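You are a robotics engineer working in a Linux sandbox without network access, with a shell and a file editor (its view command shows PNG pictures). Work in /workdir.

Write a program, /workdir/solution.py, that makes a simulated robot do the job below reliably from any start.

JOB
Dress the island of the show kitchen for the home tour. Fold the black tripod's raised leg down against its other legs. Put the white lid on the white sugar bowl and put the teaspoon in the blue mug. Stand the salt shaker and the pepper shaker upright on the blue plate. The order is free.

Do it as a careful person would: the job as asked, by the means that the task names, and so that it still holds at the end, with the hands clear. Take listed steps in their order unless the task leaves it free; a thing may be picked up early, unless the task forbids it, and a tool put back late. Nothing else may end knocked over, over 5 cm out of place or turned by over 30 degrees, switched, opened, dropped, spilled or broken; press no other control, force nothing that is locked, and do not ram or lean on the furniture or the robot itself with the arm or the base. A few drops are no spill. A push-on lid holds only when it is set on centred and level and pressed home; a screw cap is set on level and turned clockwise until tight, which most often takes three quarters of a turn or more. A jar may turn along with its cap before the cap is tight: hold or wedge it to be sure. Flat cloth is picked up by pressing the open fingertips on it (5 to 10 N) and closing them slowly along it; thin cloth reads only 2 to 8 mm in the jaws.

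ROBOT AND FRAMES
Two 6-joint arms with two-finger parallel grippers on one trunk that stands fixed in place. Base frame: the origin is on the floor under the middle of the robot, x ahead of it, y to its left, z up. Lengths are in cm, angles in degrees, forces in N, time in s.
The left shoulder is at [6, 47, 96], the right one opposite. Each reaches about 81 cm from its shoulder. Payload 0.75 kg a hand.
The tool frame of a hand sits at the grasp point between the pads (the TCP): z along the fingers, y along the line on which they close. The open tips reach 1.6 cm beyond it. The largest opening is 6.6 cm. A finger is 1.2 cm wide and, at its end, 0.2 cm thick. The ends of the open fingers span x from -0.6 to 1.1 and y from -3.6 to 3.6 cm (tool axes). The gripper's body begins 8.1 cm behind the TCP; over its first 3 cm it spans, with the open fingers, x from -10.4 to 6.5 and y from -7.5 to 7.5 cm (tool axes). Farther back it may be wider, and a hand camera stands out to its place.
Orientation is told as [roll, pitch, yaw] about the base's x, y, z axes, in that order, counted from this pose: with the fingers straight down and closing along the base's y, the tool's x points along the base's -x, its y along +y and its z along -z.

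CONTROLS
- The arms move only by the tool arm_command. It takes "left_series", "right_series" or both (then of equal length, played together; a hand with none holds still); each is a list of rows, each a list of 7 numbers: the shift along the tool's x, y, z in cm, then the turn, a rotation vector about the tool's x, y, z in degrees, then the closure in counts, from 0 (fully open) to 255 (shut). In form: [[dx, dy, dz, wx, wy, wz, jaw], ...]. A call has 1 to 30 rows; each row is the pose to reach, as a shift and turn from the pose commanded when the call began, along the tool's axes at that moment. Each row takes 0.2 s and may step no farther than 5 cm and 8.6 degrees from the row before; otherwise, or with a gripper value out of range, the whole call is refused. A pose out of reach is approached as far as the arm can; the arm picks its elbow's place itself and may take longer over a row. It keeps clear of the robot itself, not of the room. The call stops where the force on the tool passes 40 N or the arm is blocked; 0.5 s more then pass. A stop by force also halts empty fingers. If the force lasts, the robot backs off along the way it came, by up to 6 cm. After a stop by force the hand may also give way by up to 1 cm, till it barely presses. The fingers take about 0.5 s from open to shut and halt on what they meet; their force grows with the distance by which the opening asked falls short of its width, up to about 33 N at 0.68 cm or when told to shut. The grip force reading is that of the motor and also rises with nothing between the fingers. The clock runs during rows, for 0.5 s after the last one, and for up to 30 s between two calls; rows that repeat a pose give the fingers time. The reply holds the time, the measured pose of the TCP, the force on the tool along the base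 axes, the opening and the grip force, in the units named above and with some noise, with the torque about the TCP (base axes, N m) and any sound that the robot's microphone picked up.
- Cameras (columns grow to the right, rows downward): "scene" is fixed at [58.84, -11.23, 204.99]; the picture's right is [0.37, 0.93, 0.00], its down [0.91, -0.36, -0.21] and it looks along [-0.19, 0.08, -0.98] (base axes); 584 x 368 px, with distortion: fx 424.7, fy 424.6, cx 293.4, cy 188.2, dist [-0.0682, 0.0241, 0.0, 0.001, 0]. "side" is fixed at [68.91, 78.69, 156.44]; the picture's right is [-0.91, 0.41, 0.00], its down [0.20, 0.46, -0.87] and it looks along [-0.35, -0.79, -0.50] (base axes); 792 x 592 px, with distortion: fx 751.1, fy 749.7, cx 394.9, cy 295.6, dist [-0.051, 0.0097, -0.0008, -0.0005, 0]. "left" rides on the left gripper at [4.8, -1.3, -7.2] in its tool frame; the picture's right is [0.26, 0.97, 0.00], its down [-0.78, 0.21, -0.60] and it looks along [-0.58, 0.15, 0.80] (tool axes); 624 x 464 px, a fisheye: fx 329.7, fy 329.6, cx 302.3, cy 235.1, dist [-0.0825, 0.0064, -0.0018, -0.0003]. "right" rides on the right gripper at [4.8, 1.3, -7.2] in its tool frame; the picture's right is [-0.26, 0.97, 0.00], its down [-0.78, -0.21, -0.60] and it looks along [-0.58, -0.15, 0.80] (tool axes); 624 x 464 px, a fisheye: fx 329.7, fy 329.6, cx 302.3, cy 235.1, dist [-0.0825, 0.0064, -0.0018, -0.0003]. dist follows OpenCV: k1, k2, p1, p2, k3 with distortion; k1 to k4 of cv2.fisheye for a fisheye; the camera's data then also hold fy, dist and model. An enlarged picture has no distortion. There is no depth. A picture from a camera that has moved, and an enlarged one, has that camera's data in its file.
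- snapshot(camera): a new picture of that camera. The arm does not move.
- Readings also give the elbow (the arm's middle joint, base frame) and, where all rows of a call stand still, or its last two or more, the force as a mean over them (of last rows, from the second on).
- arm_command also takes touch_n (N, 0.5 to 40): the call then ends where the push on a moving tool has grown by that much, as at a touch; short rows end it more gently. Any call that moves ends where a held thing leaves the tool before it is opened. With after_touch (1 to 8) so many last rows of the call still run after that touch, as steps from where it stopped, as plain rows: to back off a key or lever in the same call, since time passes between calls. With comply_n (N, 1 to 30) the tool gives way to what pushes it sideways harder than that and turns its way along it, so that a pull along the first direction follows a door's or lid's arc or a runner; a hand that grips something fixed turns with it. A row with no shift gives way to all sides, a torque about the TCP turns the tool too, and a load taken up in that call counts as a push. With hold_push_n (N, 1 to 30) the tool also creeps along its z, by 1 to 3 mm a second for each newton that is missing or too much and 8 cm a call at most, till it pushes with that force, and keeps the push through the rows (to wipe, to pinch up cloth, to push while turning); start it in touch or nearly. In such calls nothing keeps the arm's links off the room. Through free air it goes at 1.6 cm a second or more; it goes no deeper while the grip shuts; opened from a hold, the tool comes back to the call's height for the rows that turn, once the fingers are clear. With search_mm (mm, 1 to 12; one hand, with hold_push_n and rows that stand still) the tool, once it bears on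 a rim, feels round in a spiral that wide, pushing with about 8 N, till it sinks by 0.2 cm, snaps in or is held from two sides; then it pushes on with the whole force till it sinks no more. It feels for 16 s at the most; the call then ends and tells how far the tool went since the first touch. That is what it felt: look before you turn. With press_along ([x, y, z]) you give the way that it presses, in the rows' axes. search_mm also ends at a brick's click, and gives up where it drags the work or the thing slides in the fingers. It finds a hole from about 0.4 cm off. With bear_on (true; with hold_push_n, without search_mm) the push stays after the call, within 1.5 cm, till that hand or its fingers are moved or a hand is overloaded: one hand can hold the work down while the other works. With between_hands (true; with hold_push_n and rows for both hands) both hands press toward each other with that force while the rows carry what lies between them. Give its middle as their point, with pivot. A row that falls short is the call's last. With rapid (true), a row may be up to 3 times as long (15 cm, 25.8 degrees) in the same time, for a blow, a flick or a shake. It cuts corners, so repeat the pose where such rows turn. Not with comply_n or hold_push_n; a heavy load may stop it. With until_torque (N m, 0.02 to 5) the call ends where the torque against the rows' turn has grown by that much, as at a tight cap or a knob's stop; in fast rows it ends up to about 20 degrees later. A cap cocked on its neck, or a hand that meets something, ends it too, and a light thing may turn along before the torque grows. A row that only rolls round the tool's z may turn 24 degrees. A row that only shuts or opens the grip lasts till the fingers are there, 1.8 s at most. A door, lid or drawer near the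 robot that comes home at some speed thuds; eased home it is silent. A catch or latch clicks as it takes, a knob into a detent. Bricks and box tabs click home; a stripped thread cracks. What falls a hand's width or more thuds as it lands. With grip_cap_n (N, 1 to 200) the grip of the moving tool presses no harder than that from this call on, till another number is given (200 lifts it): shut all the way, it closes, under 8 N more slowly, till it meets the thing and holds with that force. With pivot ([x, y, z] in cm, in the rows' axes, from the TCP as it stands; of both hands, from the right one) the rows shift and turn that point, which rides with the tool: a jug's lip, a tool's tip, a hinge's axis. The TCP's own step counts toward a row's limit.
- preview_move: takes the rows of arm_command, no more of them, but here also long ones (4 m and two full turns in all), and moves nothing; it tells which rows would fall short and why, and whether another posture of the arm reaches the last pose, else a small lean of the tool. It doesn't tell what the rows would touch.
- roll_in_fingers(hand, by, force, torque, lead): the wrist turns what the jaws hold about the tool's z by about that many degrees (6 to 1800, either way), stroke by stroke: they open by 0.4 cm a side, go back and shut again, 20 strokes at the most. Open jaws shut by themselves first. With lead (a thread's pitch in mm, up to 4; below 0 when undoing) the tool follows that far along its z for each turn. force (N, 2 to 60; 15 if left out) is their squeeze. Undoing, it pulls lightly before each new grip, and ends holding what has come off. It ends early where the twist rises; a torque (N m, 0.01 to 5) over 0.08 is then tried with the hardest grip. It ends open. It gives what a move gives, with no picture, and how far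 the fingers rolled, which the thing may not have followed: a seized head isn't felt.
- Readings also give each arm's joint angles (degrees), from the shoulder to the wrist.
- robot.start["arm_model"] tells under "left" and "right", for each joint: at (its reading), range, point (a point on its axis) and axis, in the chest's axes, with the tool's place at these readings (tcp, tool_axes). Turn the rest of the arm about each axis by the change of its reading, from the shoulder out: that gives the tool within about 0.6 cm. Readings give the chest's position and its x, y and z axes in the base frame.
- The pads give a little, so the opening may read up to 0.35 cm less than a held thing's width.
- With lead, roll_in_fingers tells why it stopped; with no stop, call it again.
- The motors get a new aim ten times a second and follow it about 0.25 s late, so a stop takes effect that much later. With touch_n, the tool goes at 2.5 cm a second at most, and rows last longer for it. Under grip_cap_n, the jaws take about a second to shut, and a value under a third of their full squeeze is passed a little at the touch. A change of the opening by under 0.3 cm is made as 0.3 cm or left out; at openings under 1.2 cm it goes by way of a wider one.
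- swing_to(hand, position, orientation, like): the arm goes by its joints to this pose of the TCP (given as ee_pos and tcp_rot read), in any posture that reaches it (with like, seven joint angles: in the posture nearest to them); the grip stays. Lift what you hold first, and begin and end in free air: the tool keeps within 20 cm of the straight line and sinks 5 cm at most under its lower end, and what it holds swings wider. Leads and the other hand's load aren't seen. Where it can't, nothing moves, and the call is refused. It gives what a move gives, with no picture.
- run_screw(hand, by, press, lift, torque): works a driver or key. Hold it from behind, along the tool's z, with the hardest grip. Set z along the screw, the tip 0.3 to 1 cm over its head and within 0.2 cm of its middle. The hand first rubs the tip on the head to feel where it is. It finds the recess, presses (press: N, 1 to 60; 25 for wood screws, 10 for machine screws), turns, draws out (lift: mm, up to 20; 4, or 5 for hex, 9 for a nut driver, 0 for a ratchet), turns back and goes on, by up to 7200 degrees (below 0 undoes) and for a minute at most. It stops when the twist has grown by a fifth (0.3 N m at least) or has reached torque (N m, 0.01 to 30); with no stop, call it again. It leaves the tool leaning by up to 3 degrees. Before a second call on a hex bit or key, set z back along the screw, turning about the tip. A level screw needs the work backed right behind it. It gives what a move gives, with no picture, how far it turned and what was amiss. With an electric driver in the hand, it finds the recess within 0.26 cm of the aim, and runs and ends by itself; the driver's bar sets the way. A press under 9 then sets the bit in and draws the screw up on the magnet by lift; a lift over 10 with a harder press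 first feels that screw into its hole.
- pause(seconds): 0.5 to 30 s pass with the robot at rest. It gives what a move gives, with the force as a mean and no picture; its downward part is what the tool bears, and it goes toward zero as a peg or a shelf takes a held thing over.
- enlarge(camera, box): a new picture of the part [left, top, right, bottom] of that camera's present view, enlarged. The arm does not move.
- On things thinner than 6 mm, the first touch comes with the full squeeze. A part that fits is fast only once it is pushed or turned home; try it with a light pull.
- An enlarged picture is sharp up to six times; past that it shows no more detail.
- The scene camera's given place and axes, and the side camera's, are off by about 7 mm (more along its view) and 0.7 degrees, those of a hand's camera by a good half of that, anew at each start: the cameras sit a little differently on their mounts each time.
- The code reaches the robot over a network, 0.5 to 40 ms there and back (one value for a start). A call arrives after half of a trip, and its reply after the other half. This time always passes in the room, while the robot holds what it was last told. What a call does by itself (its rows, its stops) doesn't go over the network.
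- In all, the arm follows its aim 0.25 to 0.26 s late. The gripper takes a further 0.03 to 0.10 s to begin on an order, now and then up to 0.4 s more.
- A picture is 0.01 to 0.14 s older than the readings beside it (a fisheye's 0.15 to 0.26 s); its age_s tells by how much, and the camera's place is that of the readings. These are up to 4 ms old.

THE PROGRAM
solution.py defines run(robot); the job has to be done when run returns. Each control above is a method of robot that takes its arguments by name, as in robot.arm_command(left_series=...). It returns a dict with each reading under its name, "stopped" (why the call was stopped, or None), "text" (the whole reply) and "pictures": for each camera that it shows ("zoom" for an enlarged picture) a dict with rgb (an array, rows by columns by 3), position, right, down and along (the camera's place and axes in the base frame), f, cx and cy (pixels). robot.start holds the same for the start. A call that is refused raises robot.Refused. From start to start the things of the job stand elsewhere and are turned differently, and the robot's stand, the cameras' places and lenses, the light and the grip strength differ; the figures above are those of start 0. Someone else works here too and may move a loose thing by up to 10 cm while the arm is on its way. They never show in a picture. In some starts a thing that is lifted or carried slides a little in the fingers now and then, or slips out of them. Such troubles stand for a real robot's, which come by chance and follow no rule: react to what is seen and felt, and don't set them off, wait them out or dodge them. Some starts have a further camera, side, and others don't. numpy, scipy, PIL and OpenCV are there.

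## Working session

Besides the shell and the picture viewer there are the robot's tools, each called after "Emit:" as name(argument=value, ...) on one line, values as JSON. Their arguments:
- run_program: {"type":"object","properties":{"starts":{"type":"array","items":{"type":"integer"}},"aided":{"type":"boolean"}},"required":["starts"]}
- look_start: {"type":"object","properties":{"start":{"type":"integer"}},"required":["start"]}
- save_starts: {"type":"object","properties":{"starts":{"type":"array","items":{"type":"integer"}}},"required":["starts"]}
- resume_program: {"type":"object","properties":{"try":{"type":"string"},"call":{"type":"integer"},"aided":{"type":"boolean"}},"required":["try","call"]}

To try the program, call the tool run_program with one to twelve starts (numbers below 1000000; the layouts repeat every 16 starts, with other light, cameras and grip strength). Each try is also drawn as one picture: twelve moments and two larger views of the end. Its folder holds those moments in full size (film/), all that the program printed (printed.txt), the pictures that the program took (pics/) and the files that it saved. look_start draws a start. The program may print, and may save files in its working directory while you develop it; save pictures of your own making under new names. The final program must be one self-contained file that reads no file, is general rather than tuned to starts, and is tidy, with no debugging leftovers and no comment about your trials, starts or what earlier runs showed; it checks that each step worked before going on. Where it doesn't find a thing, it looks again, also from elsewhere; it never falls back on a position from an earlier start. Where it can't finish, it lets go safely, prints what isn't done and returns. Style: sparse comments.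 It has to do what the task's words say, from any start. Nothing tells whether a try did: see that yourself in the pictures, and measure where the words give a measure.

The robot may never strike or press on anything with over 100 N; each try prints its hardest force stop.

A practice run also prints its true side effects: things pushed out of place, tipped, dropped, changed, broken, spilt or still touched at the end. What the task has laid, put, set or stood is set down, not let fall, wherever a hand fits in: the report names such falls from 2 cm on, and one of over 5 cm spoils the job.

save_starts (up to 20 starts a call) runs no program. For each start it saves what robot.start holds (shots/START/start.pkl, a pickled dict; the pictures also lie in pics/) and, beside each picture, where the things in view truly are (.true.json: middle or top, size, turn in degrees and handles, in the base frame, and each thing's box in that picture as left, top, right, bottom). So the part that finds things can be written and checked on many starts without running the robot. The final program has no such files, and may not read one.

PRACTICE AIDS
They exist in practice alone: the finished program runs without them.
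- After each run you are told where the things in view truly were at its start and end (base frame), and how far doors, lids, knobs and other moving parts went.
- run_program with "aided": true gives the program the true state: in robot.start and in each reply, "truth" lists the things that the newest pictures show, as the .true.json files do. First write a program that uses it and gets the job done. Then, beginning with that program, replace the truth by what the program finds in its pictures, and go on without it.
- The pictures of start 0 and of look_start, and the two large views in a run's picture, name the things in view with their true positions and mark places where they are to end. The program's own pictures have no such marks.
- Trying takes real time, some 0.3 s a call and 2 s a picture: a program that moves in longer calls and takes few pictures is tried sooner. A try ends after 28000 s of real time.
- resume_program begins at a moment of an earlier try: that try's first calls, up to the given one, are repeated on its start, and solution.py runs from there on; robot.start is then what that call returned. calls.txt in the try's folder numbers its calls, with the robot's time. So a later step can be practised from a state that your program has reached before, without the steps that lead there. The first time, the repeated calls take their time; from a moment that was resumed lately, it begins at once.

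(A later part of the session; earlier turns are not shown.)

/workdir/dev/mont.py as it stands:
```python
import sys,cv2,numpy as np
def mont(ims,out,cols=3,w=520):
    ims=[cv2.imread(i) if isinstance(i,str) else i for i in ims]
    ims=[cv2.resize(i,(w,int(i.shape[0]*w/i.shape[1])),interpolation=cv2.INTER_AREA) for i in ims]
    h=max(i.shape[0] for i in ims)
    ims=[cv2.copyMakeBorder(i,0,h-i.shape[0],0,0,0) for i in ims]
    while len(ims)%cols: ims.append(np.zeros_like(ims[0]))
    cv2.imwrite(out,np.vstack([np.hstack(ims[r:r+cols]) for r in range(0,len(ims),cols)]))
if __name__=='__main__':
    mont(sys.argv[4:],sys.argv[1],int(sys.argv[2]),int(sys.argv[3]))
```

View /workdir/runs/013_start16/film.png

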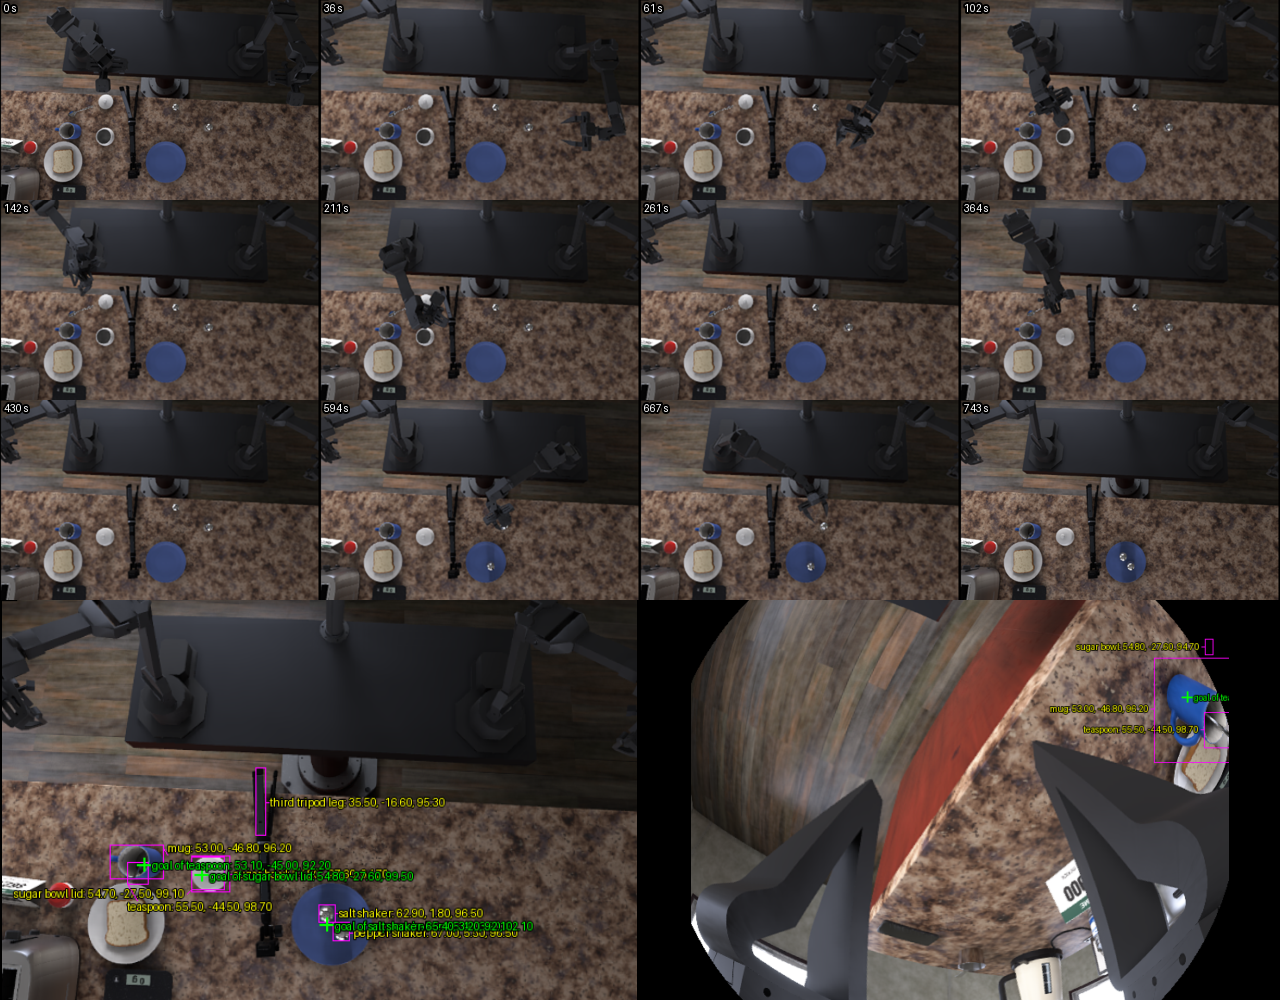

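Emit:
run_program(starts=[17,18,19,20,21,22,23,25,26,27,28,29])

```text
start 17: the program ran to its end; ended at 653 s after 324 calls; force stops 0; side effects: none; picture: runs/014_start17/film.png
truly, at the start (base frame, cm): third tripod leg middle [33.1, -2.3, 102.1], turned to 45.0 degrees (shut 0.0, open 52.0); sugar bowl lid middle [35.0, -10.2, 93.3], turned -102.0 degrees; sugar bowl middle [65.8, -13.4, 94.7], turned -162.0 degrees; teaspoon middle [38.6, -25.4, 92.2], turned -60.0 degrees; mug blue top [42.0, -38.4, 92.2], turned -92.0 degrees; pepper shaker middle [31.2, 17.7, 95.9], turned 135.0 degrees; side plate top [62.7, 28.7, 92.1], turned 133.0 degrees; salt shaker middle [42.2, 34.9, 95.9], turned 15.0 degrees; mug middle [42.0, -40.2, 96.2], turned -92.0 degrees; dial middle [57.5, -50.0, 96.3], turned to 0.0 degrees (shut 0.0, open 355.0); kitchen timer middle [57.5, -50.0, 93.2], turned -90.0 degrees; price card middle [57.5, -66.0, 96.2], turned -93.0 degrees; slice of bread middle [63.3, -33.5, 92.8]; toaster cancel button middle [67.5, -50.0, 95.3], slid to -0.0 (shut 0.0, open 0.2); side plate middle [63.4, -33.5, 92.5], turned -90.0 degrees; toaster browning dial middle [67.2, -56.0, 95.3], turned to 100.0 degrees (shut 0.0, open 250.0)
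truly, at the end (base frame, cm): third tripod leg middle [30.5, -1.5, 95.2], turned to -0.0 degrees (shut 0.0, open 52.0); sugar bowl lid middle [65.7, -13.4, 99.1], turned -87.0 degrees; sugar bowl middle [65.8, -13.4, 94.7], turned -162.0 degrees; teaspoon middle [42.1, -40.8, 98.6], turned 98.0 degrees; mug blue top [42.0, -38.4, 92.2], turned -92.0 degrees; pepper shaker middle [62.8, 25.8, 96.5], turned -175.0 degrees; side plate top [62.7, 28.7, 92.1], turned 133.0 degrees; salt shaker middle [60.1, 30.2, 96.5], turned 44.0 degrees; mug middle [42.0, -40.2, 96.2], turned -92.0 degrees; price card middle [57.5, -66.0, 96.2], turned -93.0 degrees; dial middle [57.5, -50.0, 96.3], turned to 0.0 degrees (shut 0.0, open 355.0)
truly, parts that move: third tripod leg turns from 0 (shut) to 52 (open) degrees: 45 at the start, -0 to 45 on the way, -0 at the end; dial turns from 0 (shut) to 355 (open) degrees: 0 at the start, 0 to 0 on the way, 0 at the end; toaster cancel button slides from 0 (shut) to 2 (open) mm: -0 at the start, -0 to -0 on the way, -0 at the end; toaster browning dial turns from 0 (shut) to 250 (open) degrees: 100 at the start, 100 to 100 on the way, 100 at the end; tripod extension slides from 0 (shut) to 150 (open) mm: 0 at the start, 0 to 0.1 on the way, 0 at the end; tripod thumb screw turns from 0 (shut) to 120 (open) degrees: 0 at the start, 0 to 0 on the way, 0 at the end; first tripod leg turns from 0 (shut) to 52 (open) degrees: 7.7 at the start, 7 to 7.7 on the way, 7.1 at the end; phone clamp jaw slides from 0 (shut) to 28 (open) mm: -0 at the start, -0 to -0 on the way, -0 at the end
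Trying to put the teaspoon in the mug: the teaspoon is not where it was
The island is dressed.

start 18: the program ran to its end; ended at 841 s after 367 calls; force stops 0; side effects: none; picture: runs/014_start18/film.png
truly, at the start (base frame, cm): third tripod leg middle [43.1, -2.3, 102.1], turned to 45.0 degrees (shut 0.0, open 52.0); sugar bowl lid middle [56.6, -13.0, 93.3], turned -152.0 degrees; sugar bowl middle [71.5, -12.8, 94.7], turned -53.0 degrees; teaspoon middle [42.9, -12.2, 92.2], turned 44.0 degrees; mug blue top [50.5, -35.7, 92.2], turned 149.0 degrees; pepper shaker middle [48.7, 17.5, 95.9], turned 35.0 degrees; side plate top [66.2, 27.5, 92.1], turned -161.0 degrees; salt shaker middle [48.2, 27.2, 95.9], turned 127.0 degrees; second tripod leg middle [40.8, -2.8, 92.8], turned to 2.2 degrees (shut 0.0, open 52.0); first tripod leg middle [40.4, 1.5, 93.0], turned to 7.7 degrees (shut 0.0, open 52.0); mug middle [49.0, -34.8, 96.2], turned 149.0 degrees; phone tripod middle [59.1, 1.0, 94.8], turned 97.0 degrees
truly, at the end (base frame, cm): third tripod leg middle [40.5, -1.6, 95.3], turned to -0.0 degrees (shut 0.0, open 52.0); sugar bowl lid middle [71.4, -12.8, 99.1], turned -136.0 degrees; sugar bowl middle [71.5, -12.8, 94.7], turned -53.0 degrees; teaspoon middle [52.7, -35.0, 98.7], turned -165.0 degrees; mug blue top [50.5, -35.7, 92.2], turned 149.0 degrees; pepper shaker middle [67.8, 30.0, 96.5], turned 16.0 degrees; side plate top [66.2, 27.5, 92.1], turned -161.0 degrees; salt shaker middle [63.7, 26.0, 96.5], turned 97.0 degrees
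truly, parts that move: third tripod leg turns from 0 (shut) to 52 (open) degrees: 45 at the start, -0 to 45 on the way, -0 at the end; second tripod leg turns from 0 (shut) to 52 (open) degrees: 2.2 at the start, 1.3 to 2.2 on the way, 1.3 at the end; first tripod leg turns from 0 (shut) to 52 (open) degrees: 7.7 at the start, 7.7 to 7.7 on the way, 7.7 at the end; tripod extension slides from 0 (shut) to 150 (open) mm: 0 at the start, 0 to 0.1 on the way, 0.1 at the end; tripod thumb screw turns from 0 (shut) to 120 (open) degrees: 0 at the start, 0 to 0 on the way, 0 at the end; phone clamp jaw slides from 0 (shut) to 28 (open) mm: -0 at the start, -0 to -0 on the way, -0 at the end; tripod head turns from 0 (shut) to 85 (open) degrees: 85 at the start, 85 to 85 on the way, 85 at the end; dial turns from 0 (shut) to 355 (open) degrees: 0 at the start, 0 to 0 on the way, 0 at the end
Trying to put the teaspoon in the mug: the teaspoon does not come to rest
The island is dressed.

start 19: the program ran to its end; ended at 639 s after 295 calls; force stops 0; side effects: none; picture: runs/014_start19/film.png
truly, at the start (base frame, cm): third tripod leg middle [33.1, 7.7, 102.1], turned to 45.0 degrees (shut 0.0, open 52.0); sugar bowl lid middle [44.3, -8.6, 93.3], turned 86.0 degrees; sugar bowl middle [58.4, -4.4, 94.7], turned 122.0 degrees; teaspoon middle [31.9, -11.2, 92.2], turned -89.0 degrees; mug blue top [45.8, -27.3, 92.2], turned 145.0 degrees; pepper shaker middle [45.7, 36.5, 95.9], turned 72.0 degrees; side plate top [63.0, 28.4, 92.1], turned -89.0 degrees; salt shaker middle [44.9, 45.6, 95.9], turned 50.0 degrees; first tripod leg middle [30.4, 11.5, 93.0], turned to 7.7 degrees (shut 0.0, open 52.0); second tripod leg middle [30.8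, 7.2, 92.8], turned to 2.2 degrees (shut 0.0, open 52.0); mug middle [44.3, -26.3, 96.2], turned 145.0 degrees; phone tripod middle [49.1, 11.0, 94.8], turned 97.0 degrees; dial middle [57.5, -40.0, 96.3], turned to 0.0 degrees (shut 0.0, open 355.0); price card middle [57.5, -56.0, 96.2], turned -93.0 degrees; kitchen timer middle [57.5, -40.0, 93.2], turned -90.0 degrees; tripod extension middle [54.0, 11.5, 95.1], slid to 0.0 (shut 0.0, open 15.0)
truly, at the end (base frame, cm): third tripod leg middle [30.5, 8.2, 95.2], turned to -0.0 degrees (shut 0.0, open 52.0); sugar bowl lid middle [58.4, -4.4, 99.1], turned 87.0 degrees; sugar bowl middle [58.4, -4.4, 94.7], turned 122.0 degrees; teaspoon middle [45.5, -25.5, 98.4], turned -79.0 degrees; mug blue top [45.8, -27.3, 92.2], turned 145.0 degrees; pepper shaker middle [65.2, 29.8, 96.5], turned 49.0 degrees; side plate top [63.0, 28.4, 92.1], turned -89.0 degrees; salt shaker middle [60.6, 26.9, 96.5], turned 4.0 degrees; price card middle [57.5, -56.0, 96.2], turned -93.0 degrees
truly, parts that move: third tripod leg turns from 0 (shut) to 52 (open) degrees: 45 at the start, -0 to 45 on the way, -0 at the end; first tripod leg turns from 0 (shut) to 52 (open) degrees: 7.7 at the start, 7.7 to 8.6 on the way, 7.8 at the end; second tripod leg turns from 0 (shut) to 52 (open) degrees: 2.2 at the start, -0 to 2.2 on the way, 0 at the end; dial turns from 0 (shut) to 355 (open) degrees: 0 at the start, 0 to 0 on the way, 0 at the end; tripod extension slides from 0 (shut) to 150 (open) mm: 0 at the start, 0 to 0.1 on the way, 0.1 at the end; toaster browning dial turns from 0 (shut) to 250 (open) degrees: 100 at the start, 100 to 100 on the way, 100 at the end; toaster cancel button slides from 0 (shut) to 2 (open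) mm: -0 at the start, -0 to -0 on the way, -0 at the end; tripod thumb screw turns from 0 (shut) to 120 (open) degrees: 0 at the start, 0 to 0 on the way, 0 at the end
Trying to stand the first shaker on the plate: no safe way found to set the shaker down
Going on although no safe way found to set the shaker down
The island is dressed.

start 20: the program ran to its end; ended at 827 s after 383 calls; force stops 0; side effects: none; picture: runs/014_start20/film.png
truly, at the start (base frame, cm): third tripod leg middle [43.1, -12.3, 102.1], turned to 45.0 degrees (shut 0.0, open 52.0); sugar bowl lid middle [54.9, -22.1, 93.3], turned 86.0 degrees; sugar bowl middle [71.6, -26.6, 94.7], turned 11.0 degrees; teaspoon middle [42.6, -32.7, 92.2], turned -79.0 degrees; mug blue top [54.7, -38.7, 92.2], turned -60.0 degrees; pepper shaker middle [46.7, 6.7, 95.9], turned 39.0 degrees; side plate top [66.1, 11.4, 92.1], turned -111.0 degrees; salt shaker middle [47.8, 26.2, 95.9], turned -112.0 degrees; second tripod leg middle [40.8, -12.8, 92.8], turned to 2.2 degrees (shut 0.0, open 52.0); first tripod leg middle [40.4, -8.5, 93.0], turned to 7.7 degrees (shut 0.0, open 52.0); phone tripod middle [59.1, -9.0, 94.8], turned 97.0 degrees
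truly, at the end (base frame, cm): third tripod leg middle [40.5, -11.5, 95.3], turned to -0.0 degrees (shut 0.0, open 52.0); sugar bowl lid middle [71.7, -26.7, 99.1], turned 99.0 degrees; sugar bowl middle [71.6, -26.6, 94.7], turned 11.0 degrees; teaspoon middle [57.0, -37.7, 98.7], turned -162.0 degrees; mug blue top [54.7, -38.7, 92.2], turned -60.0 degrees; pepper shaker middle [68.7, 13.2, 96.5], turned 86.0 degrees; side plate top [66.1, 11.4, 92.1], turned -111.0 degrees; salt shaker middle [63.2, 11.3, 96.5], turned -156.0 degrees
truly, parts that move: third tripod leg turns from 0 (shut) to 52 (open) degrees: 45 at the start, -0 to 45 on the way, -0 at the end; second tripod leg turns from 0 (shut) to 52 (open) degrees: 2.2 at the start, 1.2 to 2.2 on the way, 1.2 at the end; first tripod leg turns from 0 (shut) to 52 (open) degrees: 7.7 at the start, 7.5 to 7.7 on the way, 7.5 at the end; tripod extension slides from 0 (shut) to 150 (open) mm: 0 at the start, 0 to 0 on the way, 0 at the end; tripod thumb screw turns from 0 (shut) to 120 (open) degrees: 0 at the start, 0 to 0 on the way, 0 at the end; phone clamp jaw slides from 0 (shut) to 28 (open) mm: -0 at the start, -0 to -0 on the way, -0 at the end; tripod head turns from 0 (shut) to 85 (open) degrees: 85 at the start, 85 to 85 on the way, 85 at the end; dial turns from 0 (shut) to 355 (open) degrees: 0 at the start, 0 to 0 on the way, 0 at the end
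Trying to put the teaspoon in the mug: the right arm stopped: stopped in row 14 (right hand): the held thing left the tool; the commanded pose is now the measured one
Going on although the teaspoon is not between the fingers
Trying to put the teaspoon in the mug: the teaspoon is not where it was
The island is dressed.

start 21: the program ran to its end; ended at 628 s after 300 calls; force stops 0; side effects: none; picture: runs/014_start21/film.png
truly, at the start (base frame, cm): third tripod leg middle [33.1, -12.3, 102.1], turned to 45.0 degrees (shut 0.0, open 52.0); sugar bowl lid middle [40.0, -25.0, 93.3], turned -48.0 degrees; sugar bowl middle [64.6, -24.6, 94.7], turned 42.0 degrees; teaspoon middle [33.2, -43.2, 92.2], turned -97.0 degrees; mug blue top [44.2, -45.1, 92.2], turned -109.0 degrees; pepper shaker middle [36.0, 4.7, 95.9], turned -12.0 degrees; side plate top [62.2, 18.5, 92.1], turned 176.0 degrees; salt shaker middle [42.2, 33.5, 95.9], turned -130.0 degrees; second tripod leg middle [30.8, -12.8, 92.8], turned to 2.2 degrees (shut 0.0, open 52.0); first tripod leg middle [30.4, -8.5, 93.0], turned to 7.7 degrees (shut 0.0, open 52.0); phone tripod middle [49.1, -9.0, 94.8], turned 97.0 degrees; mug middle [43.6, -46.8, 96.2], turned -109.0 degrees; tripod extension middle [54.0, -8.5, 95.1], slid to 0.0 (shut 0.0, open 15.0); tripod thumb screw middle [62.7, -4.6, 95.6], turned to 0.0 degrees (shut 0.0, open 120.0)
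truly, at the end (base frame, cm): third tripod leg middle [30.5, -11.5, 95.2], turned to -0.0 degrees (shut 0.0, open 52.0); sugar bowl lid middle [64.5, -24.7, 99.1], turned -30.0 degrees; sugar bowl middle [64.6, -24.6, 94.7], turned 42.0 degrees; teaspoon middle [45.9, -43.2, 98.8], turned -140.0 degrees; mug blue top [44.2, -45.1, 92.2], turned -109.0 degrees; pepper shaker middle [64.8, 19.9, 96.5], turned 62.0 degrees; side plate top [62.2, 18.5, 92.1], turned 176.0 degrees; salt shaker middle [59.3, 18.5, 96.5], turned -161.0 degrees; mug middle [43.6, -46.8, 96.2], turned -109.0 degrees; dial middle [57.5, -60.0, 96.3], turned to 0.0 degrees (shut 0.0, open 355.0); kitchen timer middle [57.5, -60.0, 93.2], turned -90.0 degrees; price card middle [57.5, -76.0, 96.2], turned -93.0 degrees
truly, parts that move: third tripod leg turns from 0 (shut) to 52 (open) degrees: 45 at the start, -0 to 45 on the way, -0 at the end; second tripod leg turns from 0 (shut) to 52 (open) degrees: 2.2 at the start, 1.1 to 2.2 on the way, 1.1 at the end; first tripod leg turns from 0 (shut) to 52 (open) degrees: 7.7 at the start, 7.3 to 7.7 on the way, 7.3 at the end; tripod extension slides from 0 (shut) to 150 (open) mm: 0 at the start, 0 to 0.1 on the way, 0 at the end; tripod thumb screw turns from 0 (shut) to 120 (open) degrees: 0 at the start, 0 to 0 on the way, 0 at the end; dial turns from 0 (shut) to 355 (open) degrees: 0 at the start, 0 to 0 on the way, 0 at the end; phone clamp jaw slides from 0 (shut) to 28 (open) mm: -0 at the start, -0 to -0 on the way, -0 at the end; tripod head turns from 0 (shut) to 85 (open) degrees: 85 at the start, 85 to 85 on the way, 85 at the end
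Trying to put the teaspoon in the mug: the teaspoon is not where it was
Not done: put the teaspoon in the mug

start 22: the program ran to its end; ended at 623 s after 281 calls; force stops 0; side effects: none; picture: runs/014_start22/film.png
truly, at the start (base frame, cm): third tripod leg middle [33.1, -2.3, 102.1], turned to 45.0 degrees (shut 0.0, open 52.0); sugar bowl lid middle [35.1, -11.0, 93.3], turned -137.0 degrees; sugar bowl middle [64.6, -14.1, 94.7], turned -94.0 degrees; teaspoon middle [36.7, -26.8, 92.2], turned -58.0 degrees; mug blue top [47.7, -38.8, 92.2], turned -95.0 degrees; pepper shaker middle [32.4, 17.9, 95.9], turned -85.0 degrees; side plate top [54.3, 33.0, 92.1], turned -8.0 degrees; salt shaker middle [31.7, 26.2, 95.9], turned -53.0 degrees; mug middle [47.5, -40.6, 96.2], turned -95.0 degrees; first tripod leg middle [30.4, 1.5, 93.0], turned to 7.7 degrees (shut 0.0, open 52.0); second tripod leg middle [30.8, -2.8, 92.8], turned to 2.2 degrees (shut 0.0, open 52.0); dial middle [57.5, -50.0, 96.3], turned to 0.0 degrees (shut 0.0, open 355.0); kitchen timer middle [57.5, -50.0, 93.2], turned -90.0 degrees; phone tripod middle [49.1, 1.0, 94.8], turned 97.0 degrees; price card middle [57.5, -66.0, 96.2], turned -93.0 degrees; tripod extension middle [54.0, 1.5, 95.1], slid to 0.0 (shut 0.0, open 15.0)
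truly, at the end (base frame, cm): third tripod leg middle [30.5, -1.6, 95.2], turned to -0.0 degrees (shut 0.0, open 52.0); sugar bowl lid middle [64.7, -14.1, 99.1], turned 177.0 degrees; sugar bowl middle [64.6, -14.1, 94.7], turned -94.0 degrees; teaspoon middle [49.8, -37.7, 98.7], turned -149.0 degrees; mug blue top [47.7, -38.8, 92.2], turned -95.0 degrees; pepper shaker middle [54.3, 36.0, 96.5], turned -69.0 degrees; side plate top [54.3, 33.0, 92.1], turned -9.0 degrees; salt shaker middle [51.8, 31.7, 96.5], turned -38.0 degrees; price card middle [57.5, -66.0, 96.2], turned -93.0 degrees; mug middle [47.5, -40.6, 96.2], turned -95.0 degrees; dial middle [57.5, -50.0, 96.3], turned to 0.0 degrees (shut 0.0, open 355.0); kitchen timer middle [57.5, -50.0, 93.2], turned -90.0 degrees
truly, parts that move: third tripod leg turns from 0 (shut) to 52 (open) degrees: 45 at the start, -0 to 45 on the way, -0 at the end; first tripod leg turns from 0 (shut) to 52 (open) degrees: 7.7 at the start, 7.4 to 7.7 on the way, 7.4 at the end; second tripod leg turns from 0 (shut) to 52 (open) degrees: 2.2 at the start, 0.9 to 2.2 on the way, 0.9 at the end; dial turns from 0 (shut) to 355 (open) degrees: 0 at the start, 0 to 0 on the way, 0 at the end; tripod extension slides from 0 (shut) to 150 (open) mm: 0 at the start, 0 to 0 on the way, 0 at the end; toaster cancel button slides from 0 (shut) to 2 (open) mm: -0 at the start, -0 to -0 on the way, -0 at the end; toaster browning dial turns from 0 (shut) to 250 (open) degrees: 100 at the start, 100 to 100 on the way, 100 at the end; tripod thumb screw turns from 0 (shut) to 120 (open) degrees: 0 at the start, 0 to 0 on the way, 0 at the end
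The island is dressed.

start 23: the program ran to its end; ended at 678 s after 304 calls; force stops 4, the hardest at 40 N; side effects: sugar bowl lid was dropped, not set down; picture: runs/014_start23/film.png
truly, at the start (base frame, cm): third tripod leg middle [38.1, 2.7, 102.1], turned to 45.0 degrees (shut 0.0, open 52.0); sugar bowl lid middle [55.7, -9.6, 93.3], turned -1.0 degrees; sugar bowl middle [70.5, -9.9, 94.7], turned 163.0 degrees; teaspoon middle [37.9, -6.1, 92.2], turned -117.0 degrees; pepper shaker middle [43.9, 23.8, 95.9], turned 72.0 degrees; side plate top [62.4, 30.2, 92.1], turned 8.0 degrees; salt shaker middle [36.2, 24.9, 95.9], turned -59.0 degrees; first tripod leg middle [35.4, 6.5, 93.0], turned to 7.7 degrees (shut 0.0, open 52.0); second tripod leg middle [35.8, 2.2, 92.8], turned to 2.2 degrees (shut 0.0, open 52.0); mug middle [50.5, -27.2, 96.2], turned -116.0 degrees; phone tripod middle [54.1, 6.0, 94.8], turned 97.0 degrees; dial middle [62.5, -45.0, 96.3], turned to 0.0 degrees (shut 0.0, open 355.0); kitchen timer middle [62.5, -45.0, 93.2], turned -90.0 degrees; price card middle [62.5, -61.0, 96.2], turned -93.0 degrees; tripod extension middle [59.0, 6.5, 95.1], slid to 0.0 (shut 0.0, open 15.0); side plate middle [62.4, 30.2, 92.5], turned 8.0 degrees
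truly, at the end (base frame, cm): third tripod leg middle [35.5, 3.3, 95.2], turned to -0.0 degrees (shut 0.0, open 52.0); sugar bowl lid middle [70.7, -9.7, 99.6], turned 44.0 degrees; sugar bowl middle [70.4, -9.8, 94.7], turned 165.0 degrees; teaspoon middle [51.4, -24.1, 98.2], turned -89.0 degrees; pepper shaker middle [62.5, 27.2, 96.5], turned 121.0 degrees; side plate top [62.4, 30.2, 92.1], turned 8.0 degrees; salt shaker middle [60.0, 31.7, 96.5], turned -14.0 degrees
truly, parts that move: third tripod leg turns from 0 (shut) to 52 (open) degrees: 45 at the start, -0 to 45 on the way, -0 at the end; first tripod leg turns from 0 (shut) to 52 (open) degrees: 7.7 at the start, 7.7 to 8.4 on the way, 7.9 at the end; second tripod leg turns from 0 (shut) to 52 (open) degrees: 2.2 at the start, 0.4 to 2.2 on the way, 0.4 at the end; dial turns from 0 (shut) to 355 (open) degrees: 0 at the start, 0 to 0 on the way, 0 at the end; tripod extension slides from 0 (shut) to 150 (open) mm: 0 at the start, 0 to 0.1 on the way, 0.1 at the end; tripod thumb screw turns from 0 (shut) to 120 (open) degrees: 0 at the start, 0 to 0 on the way, 0 at the end; phone clamp jaw slides from 0 (shut) to 28 (open) mm: -0 at the start, -0 to -0 on the way, -0 at the end; tripod head turns from 0 (shut) to 85 (open) degrees: 85 at the start, 85 to 85 on the way, 85 at the end
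Trying to put the lid on the bowl: the right arm stopped: stopped in row 8 (right hand): the force on the tool passed its limit at 40 N (the readings are from after the stop); the commanded pose is now the measured one
Going on although the right arm stopped: stopped in row 12 (right hand): the force on the tool passed its limit at 40 N (the readings are from after the stop); the commanded pose is now the measured one
Going on although the right arm stopped: stopped in row 12 (right hand): the force on the tool passed its limit at 40 N (the readings are from after the stop); the commanded pose is now the measured one
Going on although the right arm stopped: stopped in row 3 (right hand): the force on the tool passed its limit at 40 N (the readings are from after the stop); the commanded pose is now the measured one
The island is dressed.

start 25: the program ran to its end; ended at 888 s after 429 calls; force stops 0; side effects: none; picture: runs/014_start25/film.png
truly, at the start (base frame, cm): third tripod leg middle [38.1, -7.3, 102.1], turned to 45.0 degrees (shut 0.0, open 52.0); sugar bowl lid middle [44.8, -15.6, 93.3], turned -124.0 degrees; sugar bowl middle [70.4, -16.9, 94.7], turned -168.0 degrees; teaspoon middle [38.1, -33.6, 92.2], turned 30.0 degrees; mug blue top [52.2, -29.3, 92.2], turned -81.0 degrees; pepper shaker middle [40.7, 18.6, 95.9], turned -20.0 degrees; side plate top [57.8, 28.4, 92.1], turned 103.0 degrees; salt shaker middle [41.7, 32.0, 95.9], turned -134.0 degrees; second tripod leg middle [35.8, -7.8, 92.8], turned to 2.2 degrees (shut 0.0, open 52.0); first tripod leg middle [35.4, -3.5, 93.0], turned to 7.7 degrees (shut 0.0, open 52.0); phone tripod middle [54.1, -4.0, 94.8], turned 97.0 degrees; mug middle [52.5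, -31.1, 96.2], turned -81.0 degrees; tripod extension middle [59.0, -3.5, 95.1], slid to 0.0 (shut 0.0, open 15.0); side plate middle [57.8, 28.4, 92.5], turned 103.0 degrees
truly, at the end (base frame, cm): third tripod leg middle [35.5, -6.5, 95.3], turned to -0.0 degrees (shut 0.0, open 52.0); sugar bowl lid middle [70.5, -16.9, 99.1], turned -143.0 degrees; sugar bowl middle [70.4, -16.9, 94.7], turned -168.0 degrees; teaspoon middle [53.5, -27.2, 98.8], turned -130.0 degrees; mug blue top [52.2, -29.3, 92.2], turned -81.0 degrees; pepper shaker middle [57.9, 31.2, 96.5], turned -5.0 degrees; side plate top [57.8, 28.4, 92.1], turned 103.0 degrees; salt shaker middle [56.5, 25.9, 96.5], turned -100.0 degrees
truly, parts that move: third tripod leg turns from 0 (shut) to 52 (open) degrees: 45 at the start, -0 to 45 on the way, -0 at the end; second tripod leg turns from 0 (shut) to 52 (open) degrees: 2.2 at the start, 1.2 to 2.2 on the way, 1.2 at the end; first tripod leg turns from 0 (shut) to 52 (open) degrees: 7.7 at the start, 7.5 to 7.7 on the way, 7.5 at the end; tripod extension slides from 0 (shut) to 150 (open) mm: 0 at the start, 0 to 0 on the way, 0 at the end; tripod thumb screw turns from 0 (shut) to 120 (open) degrees: 0 at the start, 0 to 0 on the way, 0 at the end; phone clamp jaw slides from 0 (shut) to 28 (open) mm: -0 at the start, -0 to -0 on the way, -0 at the end; tripod head turns from 0 (shut) to 85 (open) degrees: 85 at the start, 85 to 85 on the way, 85 at the end; dial turns from 0 (shut) to 355 (open) degrees: 0 at the start, 0 to 0 on the way, 0 at the end
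Trying to put the teaspoon in the mug: the teaspoon does not come to rest
Going on although the teaspoon does not come to rest
Trying to put the teaspoon in the mug: the fingers missed the teaspoon
Trying to put the teaspoon in the mug: the fingers missed the teaspoon
Not done: put the teaspoon in the mug

start 26: the program ran to its end; ended at 698 s after 323 calls; force stops 0; side effects: none; picture: runs/014_start26/film.png
truly, at the start (base frame, cm): third tripod leg middle [38.1, -7.3, 102.1], turned to 45.0 degrees (shut 0.0, open 52.0); sugar bowl lid middle [57.1, -16.1, 93.3], turned 13.0 degrees; sugar bowl middle [69.0, -19.6, 94.7], turned 167.0 degrees; teaspoon middle [41.9, -29.9, 92.2], turned 125.0 degrees; mug blue top [53.0, -31.0, 92.2], turned -90.0 degrees; pepper shaker middle [43.6, 12.1, 95.9], turned -8.0 degrees; side plate top [62.3, 28.8, 92.1], turned 161.0 degrees; salt shaker middle [41.6, 21.2, 95.9], turned 165.0 degrees; second tripod leg middle [35.8, -7.8, 92.8], turned to 2.2 degrees (shut 0.0, open 52.0); first tripod leg middle [35.4, -3.5, 93.0], turned to 7.7 degrees (shut 0.0, open 52.0); phone tripod middle [54.1, -4.0, 94.8], turned 97.0 degrees; mug middle [53.0, -32.8, 96.2], turned -90.0 degrees; tripod extension middle [59.0, -3.5, 95.1], slid to 0.0 (shut 0.0, open 15.0)
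truly, at the end (base frame, cm): third tripod leg middle [35.5, -6.5, 95.3], turned to -0.0 degrees (shut 0.0, open 52.0); sugar bowl lid middle [69.1, -19.6, 99.1], turned 30.0 degrees; sugar bowl middle [69.0, -19.6, 94.7], turned 167.0 degrees; teaspoon middle [55.2, -31.8, 98.7], turned 163.0 degrees; mug blue top [53.0, -31.0, 92.2], turned -90.0 degrees; pepper shaker middle [59.9, 27.3, 96.5], turned 14.0 degrees; side plate top [62.3, 28.8, 92.1], turned 162.0 degrees; salt shaker middle [63.9, 31.2, 96.5], turned -151.0 degrees
truly, parts that move: third tripod leg turns from 0 (shut) to 52 (open) degrees: 45 at the start, -0 to 45 on the way, -0 at the end; second tripod leg turns from 0 (shut) to 52 (open) degrees: 2.2 at the start, 1.3 to 2.2 on the way, 1.3 at the end; first tripod leg turns from 0 (shut) to 52 (open) degrees: 7.7 at the start, 7.4 to 7.7 on the way, 7.4 at the end; tripod extension slides from 0 (shut) to 150 (open) mm: 0 at the start, 0 to 0.1 on the way, 0 at the end; tripod thumb screw turns from 0 (shut) to 120 (open) degrees: 0 at the start, 0 to 0 on the way, 0 at the end; phone clamp jaw slides from 0 (shut) to 28 (open) mm: -0 at the start, -0 to -0 on the way, -0 at the end; tripod head turns from 0 (shut) to 85 (open) degrees: 85 at the start, 85 to 85 on the way, 85 at the end; dial turns from 0 (shut) to 355 (open) degrees: 0 at the start, 0 to 0 on the way, 0 at the end
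The island is dressed.

start 27: the program ran to its end; ended at 630 s after 300 calls; force stops 0; side effects: none; picture: runs/014_start27/film.png
truly, at the start (base frame, cm): third tripod leg middle [38.1, 2.7, 102.1], turned to 45.0 degrees (shut 0.0, open 52.0); sugar bowl lid middle [37.3, -7.4, 93.3], turned 18.0 degrees; sugar bowl middle [63.1, -11.1, 94.7], turned -91.0 degrees; teaspoon middle [44.1, -15.4, 92.2], turned -2.0 degrees; mug blue top [51.7, -29.0, 92.2], turned -97.0 degrees; pepper shaker middle [40.5, 28.1, 95.9], turned 58.0 degrees; side plate top [60.4, 20.9, 92.1], turned 178.0 degrees; salt shaker middle [40.4, 36.7, 95.9], turned -152.0 degrees; mug middle [51.5, -30.8, 96.2], turned -97.0 degrees; dial middle [62.5, -45.0, 96.3], turned to 0.0 degrees (shut 0.0, open 355.0); kitchen timer middle [62.5, -45.0, 93.2], turned -90.0 degrees; price card middle [62.5, -61.0, 96.2], turned -93.0 degrees
truly, at the end (base frame, cm): third tripod leg middle [35.5, 3.5, 95.2], turned to -0.0 degrees (shut 0.0, open 52.0); sugar bowl lid middle [62.9, -11.3, 99.1], turned 20.0 degrees; sugar bowl middle [63.1, -11.2, 94.7], turned -92.0 degrees; teaspoon middle [53.4, -27.3, 98.7], turned -135.0 degrees; mug blue top [51.7, -29.0, 92.2], turned -97.0 degrees; pepper shaker middle [57.8, 19.4, 96.5], turned 30.0 degrees; side plate top [60.4, 20.9, 92.1], turned 178.0 degrees; salt shaker middle [61.9, 23.3, 96.5], turned -138.0 degrees
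truly, parts that move: third tripod leg turns from 0 (shut) to 52 (open) degrees: 45 at the start, -0 to 45 on the way, -0 at the end; dial turns from 0 (shut) to 355 (open) degrees: 0 at the start, 0 to 0 on the way, 0 at the end; first tripod leg turns from 0 (shut) to 52 (open) degrees: 7.7 at the start, 7.2 to 7.7 on the way, 7.2 at the end; tripod extension slides from 0 (shut) to 150 (open) mm: 0 at the start, 0 to 0 on the way, 0 at the end; second tripod leg turns from 0 (shut) to 52 (open) degrees: 2.2 at the start, 0.8 to 2.2 on the way, 0.8 at the end; tripod thumb screw turns from 0 (shut) to 120 (open) degrees: 0 at the start, 0 to 0 on the way, 0 at the end; phone clamp jaw slides from 0 (shut) to 28 (open) mm: -0 at the start, -0 to -0 on the way, -0 at the end; tripod head turns from 0 (shut) to 85 (open) degrees: 85 at the start, 85 to 85 on the way, 85 at the end
The island is dressed.

start 28: the program ran to its end; ended at 595 s after 249 calls; force stops 0; side effects: none; picture: runs/014_start28/film.png
truly, at the start (base frame, cm): third tripod leg middle [33.1, 17.7, 102.1], turned to 45.0 degrees (shut 0.0, open 52.0); sugar bowl lid middle [36.4, 8.8, 93.3], turned -47.0 degrees; sugar bowl middle [66.3, 8.1, 94.7], turned -58.0 degrees; teaspoon middle [32.8, -12.3, 92.2], turned 69.0 degrees; mug blue top [45.0, -8.7, 92.2], turned -102.0 degrees; pepper shaker middle [31.1, 35.1, 95.9], turned 104.0 degrees; side plate top [53.6, 49.5, 92.1], turned -48.0 degrees; salt shaker middle [34.3, 46.4, 95.9], turned -102.0 degrees; price card middle [57.5, -46.0, 96.2], turned -93.0 degrees; first tripod leg middle [30.4, 21.5, 93.0], turned to 7.7 degrees (shut 0.0, open 52.0); side plate middle [53.6, 49.5, 92.5], turned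 -48.0 degrees; dial middle [57.5, -30.0, 96.3], turned to 0.0 degrees (shut 0.0, open 355.0); second tripod leg middle [30.8, 17.2, 92.8], turned to 2.2 degrees (shut 0.0, open 52.0); phone tripod middle [49.1, 21.0, 94.8], turned 97.0 degrees; kitchen timer middle [57.5, -30.0, 93.2], turned -90.0 degrees; lid middle [70.0, -53.0, 112.5], turned -90.0 degrees
truly, at the end (base frame, cm): third tripod leg middle [30.5, 18.4, 95.2], turned to -0.0 degrees (shut 0.0, open 52.0); sugar bowl lid middle [66.3, 8.0, 99.1], turned -92.0 degrees; sugar bowl middle [66.4, 8.0, 94.7], turned -57.0 degrees; teaspoon middle [39.4, -6.3, 92.3], turned -85.0 degrees; mug blue top [45.0, -8.7, 92.2], turned -102.0 degrees; pepper shaker middle [52.3, 52.1, 96.5], turned 137.0 degrees; side plate top [53.6, 49.5, 92.1], turned -48.0 degrees; salt shaker middle [53.6, 46.7, 96.5], turned -101.0 degrees; mobile phone middle [38.0, -88.0, 91.9], turned -90.0 degrees; side plate middle [53.6, 49.5, 92.5], turned -48.0 degrees
truly, parts that move: third tripod leg turns from 0 (shut) to 52 (open) degrees: 45 at the start, -0 to 45 on the way, -0 at the end; first tripod leg turns from 0 (shut) to 52 (open) degrees: 7.7 at the start, 7.6 to 7.8 on the way, 7.7 at the end; dial turns from 0 (shut) to 355 (open) degrees: 0 at the start, 0 to 0 on the way, 0 at the end; second tripod leg turns from 0 (shut) to 52 (open) degrees: 2.2 at the start, 0.8 to 2.2 on the way, 0.8 at the end; toaster browning dial turns from 0 (shut) to 250 (open) degrees: 100 at the start, 100 to 100 on the way, 100 at the end; tripod extension slides from 0 (shut) to 150 (open) mm: 0 at the start, 0 to 0 on the way, 0 at the end; tripod thumb screw turns from 0 (shut) to 120 (open) degrees: 0 at the start,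 0 to 0 on the way, 0 at the end; phone clamp jaw slides from 0 (shut) to 28 (open) mm: -0 at the start, -0 to -0 on the way, -0 at the end
Trying to put the teaspoon in the mug: the right arm stopped: stopped in row 9 (right hand): the held thing left the tool; the commanded pose is now the measured one
Going on although the teaspoon is not between the fingers
Not done: put the teaspoon in the mug

start 29: the program ran to its end; ended at 604 s after 268 calls; force stops 0; side effects: none; picture: runs/014_start29/film.png
truly, at the start (base frame, cm): third tripod leg middle [33.1, -12.3, 102.1], turned to 45.0 degrees (shut 0.0, open 52.0); sugar bowl lid middle [41.5, -20.6, 93.3], turned -116.0 degrees; sugar bowl middle [54.2, -22.0, 94.7], turned -162.0 degrees; teaspoon middle [34.2, -33.1, 92.2], turned 27.0 degrees; mug blue top [44.9, -47.1, 92.2], turned -62.0 degrees; pepper shaker middle [34.8, 4.8, 95.9], turned 39.0 degrees; side plate top [57.0, 6.9, 92.1], turned -11.0 degrees; salt shaker middle [51.3, 24.4, 95.9], turned 122.0 degrees; second tripod leg middle [30.8, -12.8, 92.8], turned to 2.2 degrees (shut 0.0, open 52.0); first tripod leg middle [30.4, -8.5, 93.0], turned to 7.7 degrees (shut 0.0, open 52.0); phone tripod middle [49.1, -9.0, 94.8], turned 97.0 degrees; tripod extension middle [54.0, -8.5, 95.1], slid to 0.0 (shut 0.0, open 15.0); mug middle [45.7, -48.7, 96.2], turned -62.0 degrees
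truly, at the end (base frame, cm): third tripod leg middle [30.5, -11.6, 95.3], turned to -0.0 degrees (shut 0.0, open 52.0); sugar bowl lid middle [54.2, -21.9, 99.1], turned -132.0 degrees; sugar bowl middle [54.2, -22.0, 94.7], turned -162.0 degrees; teaspoon middle [44.9, -49.4, 98.7], turned 93.0 degrees; mug blue top [44.9, -47.1, 92.2], turned -62.0 degrees; pepper shaker middle [57.1, 4.0, 96.5], turned 38.0 degrees; side plate top [57.0, 6.9, 92.1], turned -11.0 degrees; salt shaker middle [55.7, 9.3, 96.5], turned 149.0 degrees; mug middle [45.7, -48.7, 96.2], turned -62.0 degrees; dial middle [57.5, -60.0, 96.3], turned to 0.0 degrees (shut 0.0, open 355.0); price card middle [57.5, -76.0, 96.2], turned -93.0 degrees; kitchen timer middle [57.5, -60.0, 93.2], turned -90.0 degrees
truly, parts that move: third tripod leg turns from 0 (shut) to 52 (open) degrees: 45 at the start, -0 to 45 on the way, -0 at the end; second tripod leg turns from 0 (shut) to 52 (open) degrees: 2.2 at the start, 1.3 to 2.2 on the way, 1.3 at the end; first tripod leg turns from 0 (shut) to 52 (open) degrees: 7.7 at the start, 7.7 to 7.7 on the way, 7.7 at the end; tripod extension slides from 0 (shut) to 150 (open) mm: 0 at the start, 0 to 0 on the way, 0 at the end; dial turns from 0 (shut) to 355 (open) degrees: 0 at the start, 0 to 0 on the way, 0 at the end; tripod thumb screw turns from 0 (shut) to 120 (open) degrees: 0 at the start, 0 to 0 on the way, 0 at the end; phone clamp jaw slides from 0 (shut) to 28 (open) mm: -0 at the start, -0 to -0 on the way, -0 at the end; tripod head turns from 0 (shut) to 85 (open) degrees: 85 at the start, 85 to 85 on the way, 85 at the end
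The island is dressed.
```

```bash
cd /workdir; tail -qn1 runs/014_*/log.txt | tr '\n' ';'; echo; awk '/PLAN lid/{f=1} f{print} /SURVEY/{if(f&&++n>=1)exit}' runs/014_start23/log.txt | cut -c1-190
```

```text
1640/ 647 END 09:35:30 10:02:51;1848/ 834 END 09:34:44 10:05:33;1618/ 632 END 09:35:33 10:02:32;1827/ 820 END 09:35:32 10:05:59;1592/ 622 END 09:35:33 10:02:05;1573/ 616 END 09:34:05 10:00:18;1574/ 671 END 09:34:49 10:01:03;1946/ 882 END 09:34:49 10:07:15;1719/ 691 END 09:34:49 10:03:29;1589/ 620 END 09:34:05 10:00:35;1416/ 591 END 09:34:05 09:57:41;1552/ 597 END 09:34:05 09:59:58;
 450/ 225 PLAN lid bowl ('right', np.float64(5.8), 62)
 459/ 247    jaw 4.6 -> 4.6 0.0
 467/ 257    follow r 45 at [50.7  -8.79 97.56] err [ 0.12 -0.08 -0.  ] q [ 56  36  73 -64  64 101] F [2 4 6] gap 4.6
 472/ 257   confirm lid #5,6 [0.83 0.97] shift [ 0.04 -0.  ] 0.0
 474/ 260    follow r 5 at [53.75 -9.74 95.92] err [ 0.07 -0.21  0.05] q [ 53  39  70 -64  61 100] F [-14 -17   0] gap 4.6
 475/ 261    follow r 1 at [53.66 -9.54 95.81] err [-0.02 -0.   -0.06] q [ 53  39  70 -65  61 101] F [4 4 5] gap 4.6
 478/ 261   confirm lid #7 [0.73] shift [ 0.09 -0.1 ] 0.0
 480/ 264    follow r 6 at [54.87 -9.92 95.17] err [-0.09  0.03 -0.04] q [ 52  41  69 -64  60 100] F [-15 -17   1] gap 4.6
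 483/ 264   confirm lid #8 [0.66] shift [-0.02 -0.01] 0.0
 484/ 266    jaw 2.5 -> 2.5 0.0
 485/ 267    jaw 0 -> 1.82 32.8
 487/ 269    follow r 5 at [54.96 -9.89 96.8 ] err [-0.02 -0.09 -0.14] q [ 52  40  67 -63  61  97] F [ 0  0 -9] gap 1.82
 501/ 269   held lid #9,10 [0.51 0.3 ] -> [0.68 0.26] moved [0.22 0.01 0.05] turn 2.3 at [ 55.63 -10.19  93.2 ] axis [-0.03  0.    1.  ] gap 1.82
 501/ 269 DELIVER [ 70.2  -10.42  97.3 ] 4.2 18
 525/ 294    follow r 18 at [ 69.89 -10.76 103.69] err [ 0.29 -0.17  0.37] q [29 48 38  2 32  3] F [17 11  4] gap 1.82
 541/ 294   held lid #11,12 [0.65 0.14] -> [0.37 0.69] moved [-0.17 -0.05 -0.5 ] turn 9.7 at [ 70.37 -10.68  99.59] axis [0.13 0.1  0.99] gap 1.82
 541/ 294   SET_DOWN False apart 2.34
 542/ 294 DELIVER [ 70.2  -10.42  97.3 ] 1.8 7
 547/ 299 TROUBLE in command the right arm stopped: stopped in row 8 (right hand): the force on the tool passed its limit at 40 N (the readings are from after the stop); the commanded pose i
 548/ 299 DELIVER [55.34 -9.99 91.7 ] 3.0 17
 551/ 302 TROUBLE in command the right arm stopped: stopped in row 12 (right hand): the force on the tool passed its limit at 40 N (the readings are from after the stop); the commanded pose 
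 554/ 305 TROUBLE in command the right arm stopped: stopped in row 12 (right hand): the force on the tool passed its limit at 40 N (the readings are from after the stop); the commanded pose 
 555/ 307    jaw 2.32 -> 2.34 0.1
 556/ 308    jaw 3.6 -> 3.64 0.0
 557/ 309 TROUBLE in command the right arm stopped: stopped in row 3 (right hand): the force on the tool passed its limit at 40 N (the readings are from after the stop); the commanded pose i
 571/ 326    follow r 8 at [ 65.49 -13.33 114.23] err [-0.13 -0.09  1.24] q [30 28 61 -4 17  9] F [24 14  7] gap 3.64
 580/ 336    follow r 40 at [ 22.93 -64.24 117.27] err [-0.08 -0.24 -0.73] q [-47 -19  87   4 110   1] F [ 9 -7 10] gap 3.64
 708/ 337 SURVEY #13 {'tripod': [44.74, 4.48], 'opening': 3, 'lid': None, 'bowl': [70.25, -10.35], 'covered': True, 'mug': [50.84, -25.94], 'filled': False, 'spoon': [37.59, -6.44], 'plate':
```

```bash
cd /workdir; python dev/mont.py /tmp/m.png 3 560 runs/014_start23/v0{07,08,09,10,11,12}.jpg; grep CALIB runs/014_*/log.txt | cut -c10-
```

```text
start17/log.txt: 222/ 161 CALIBRATED [8, 8] [0.27 0.32]
start18/log.txt: 217/ 163 CALIBRATED [8, 8] [0.38 0.37]
start19/log.txt: 221/ 161 CALIBRATED [7, 5] [0.44 0.34]
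start20/log.txt: 224/ 162 CALIBRATED [8, 6] [0.7  0.35]
start21/log.txt: 213/ 160 CALIBRATED [8, 8] [0.27 0.35]
start22/log.txt: 201/ 164 CALIBRATED [8, 8] [0.28 0.29]
start23/log.txt: 201/ 161 CALIBRATED [7, 5] [0.37 0.43]
start25/log.txt: 211/ 161 CALIBRATED [8, 7] [0.3  0.37]
start26/log.txt: 211/ 162 CALIBRATED [7, 6] [0.43 0.33]
start27/log.txt: 213/ 165 CALIBRATED [8, 6] [0.3 0.4]
start28/log.txt: 189/ 158 CALIBRATED [8, 6] [0.32 0.32]
start29/log.txt: 199/ 160 CALIBRATED [8, 7] [0.34 0.61]
```

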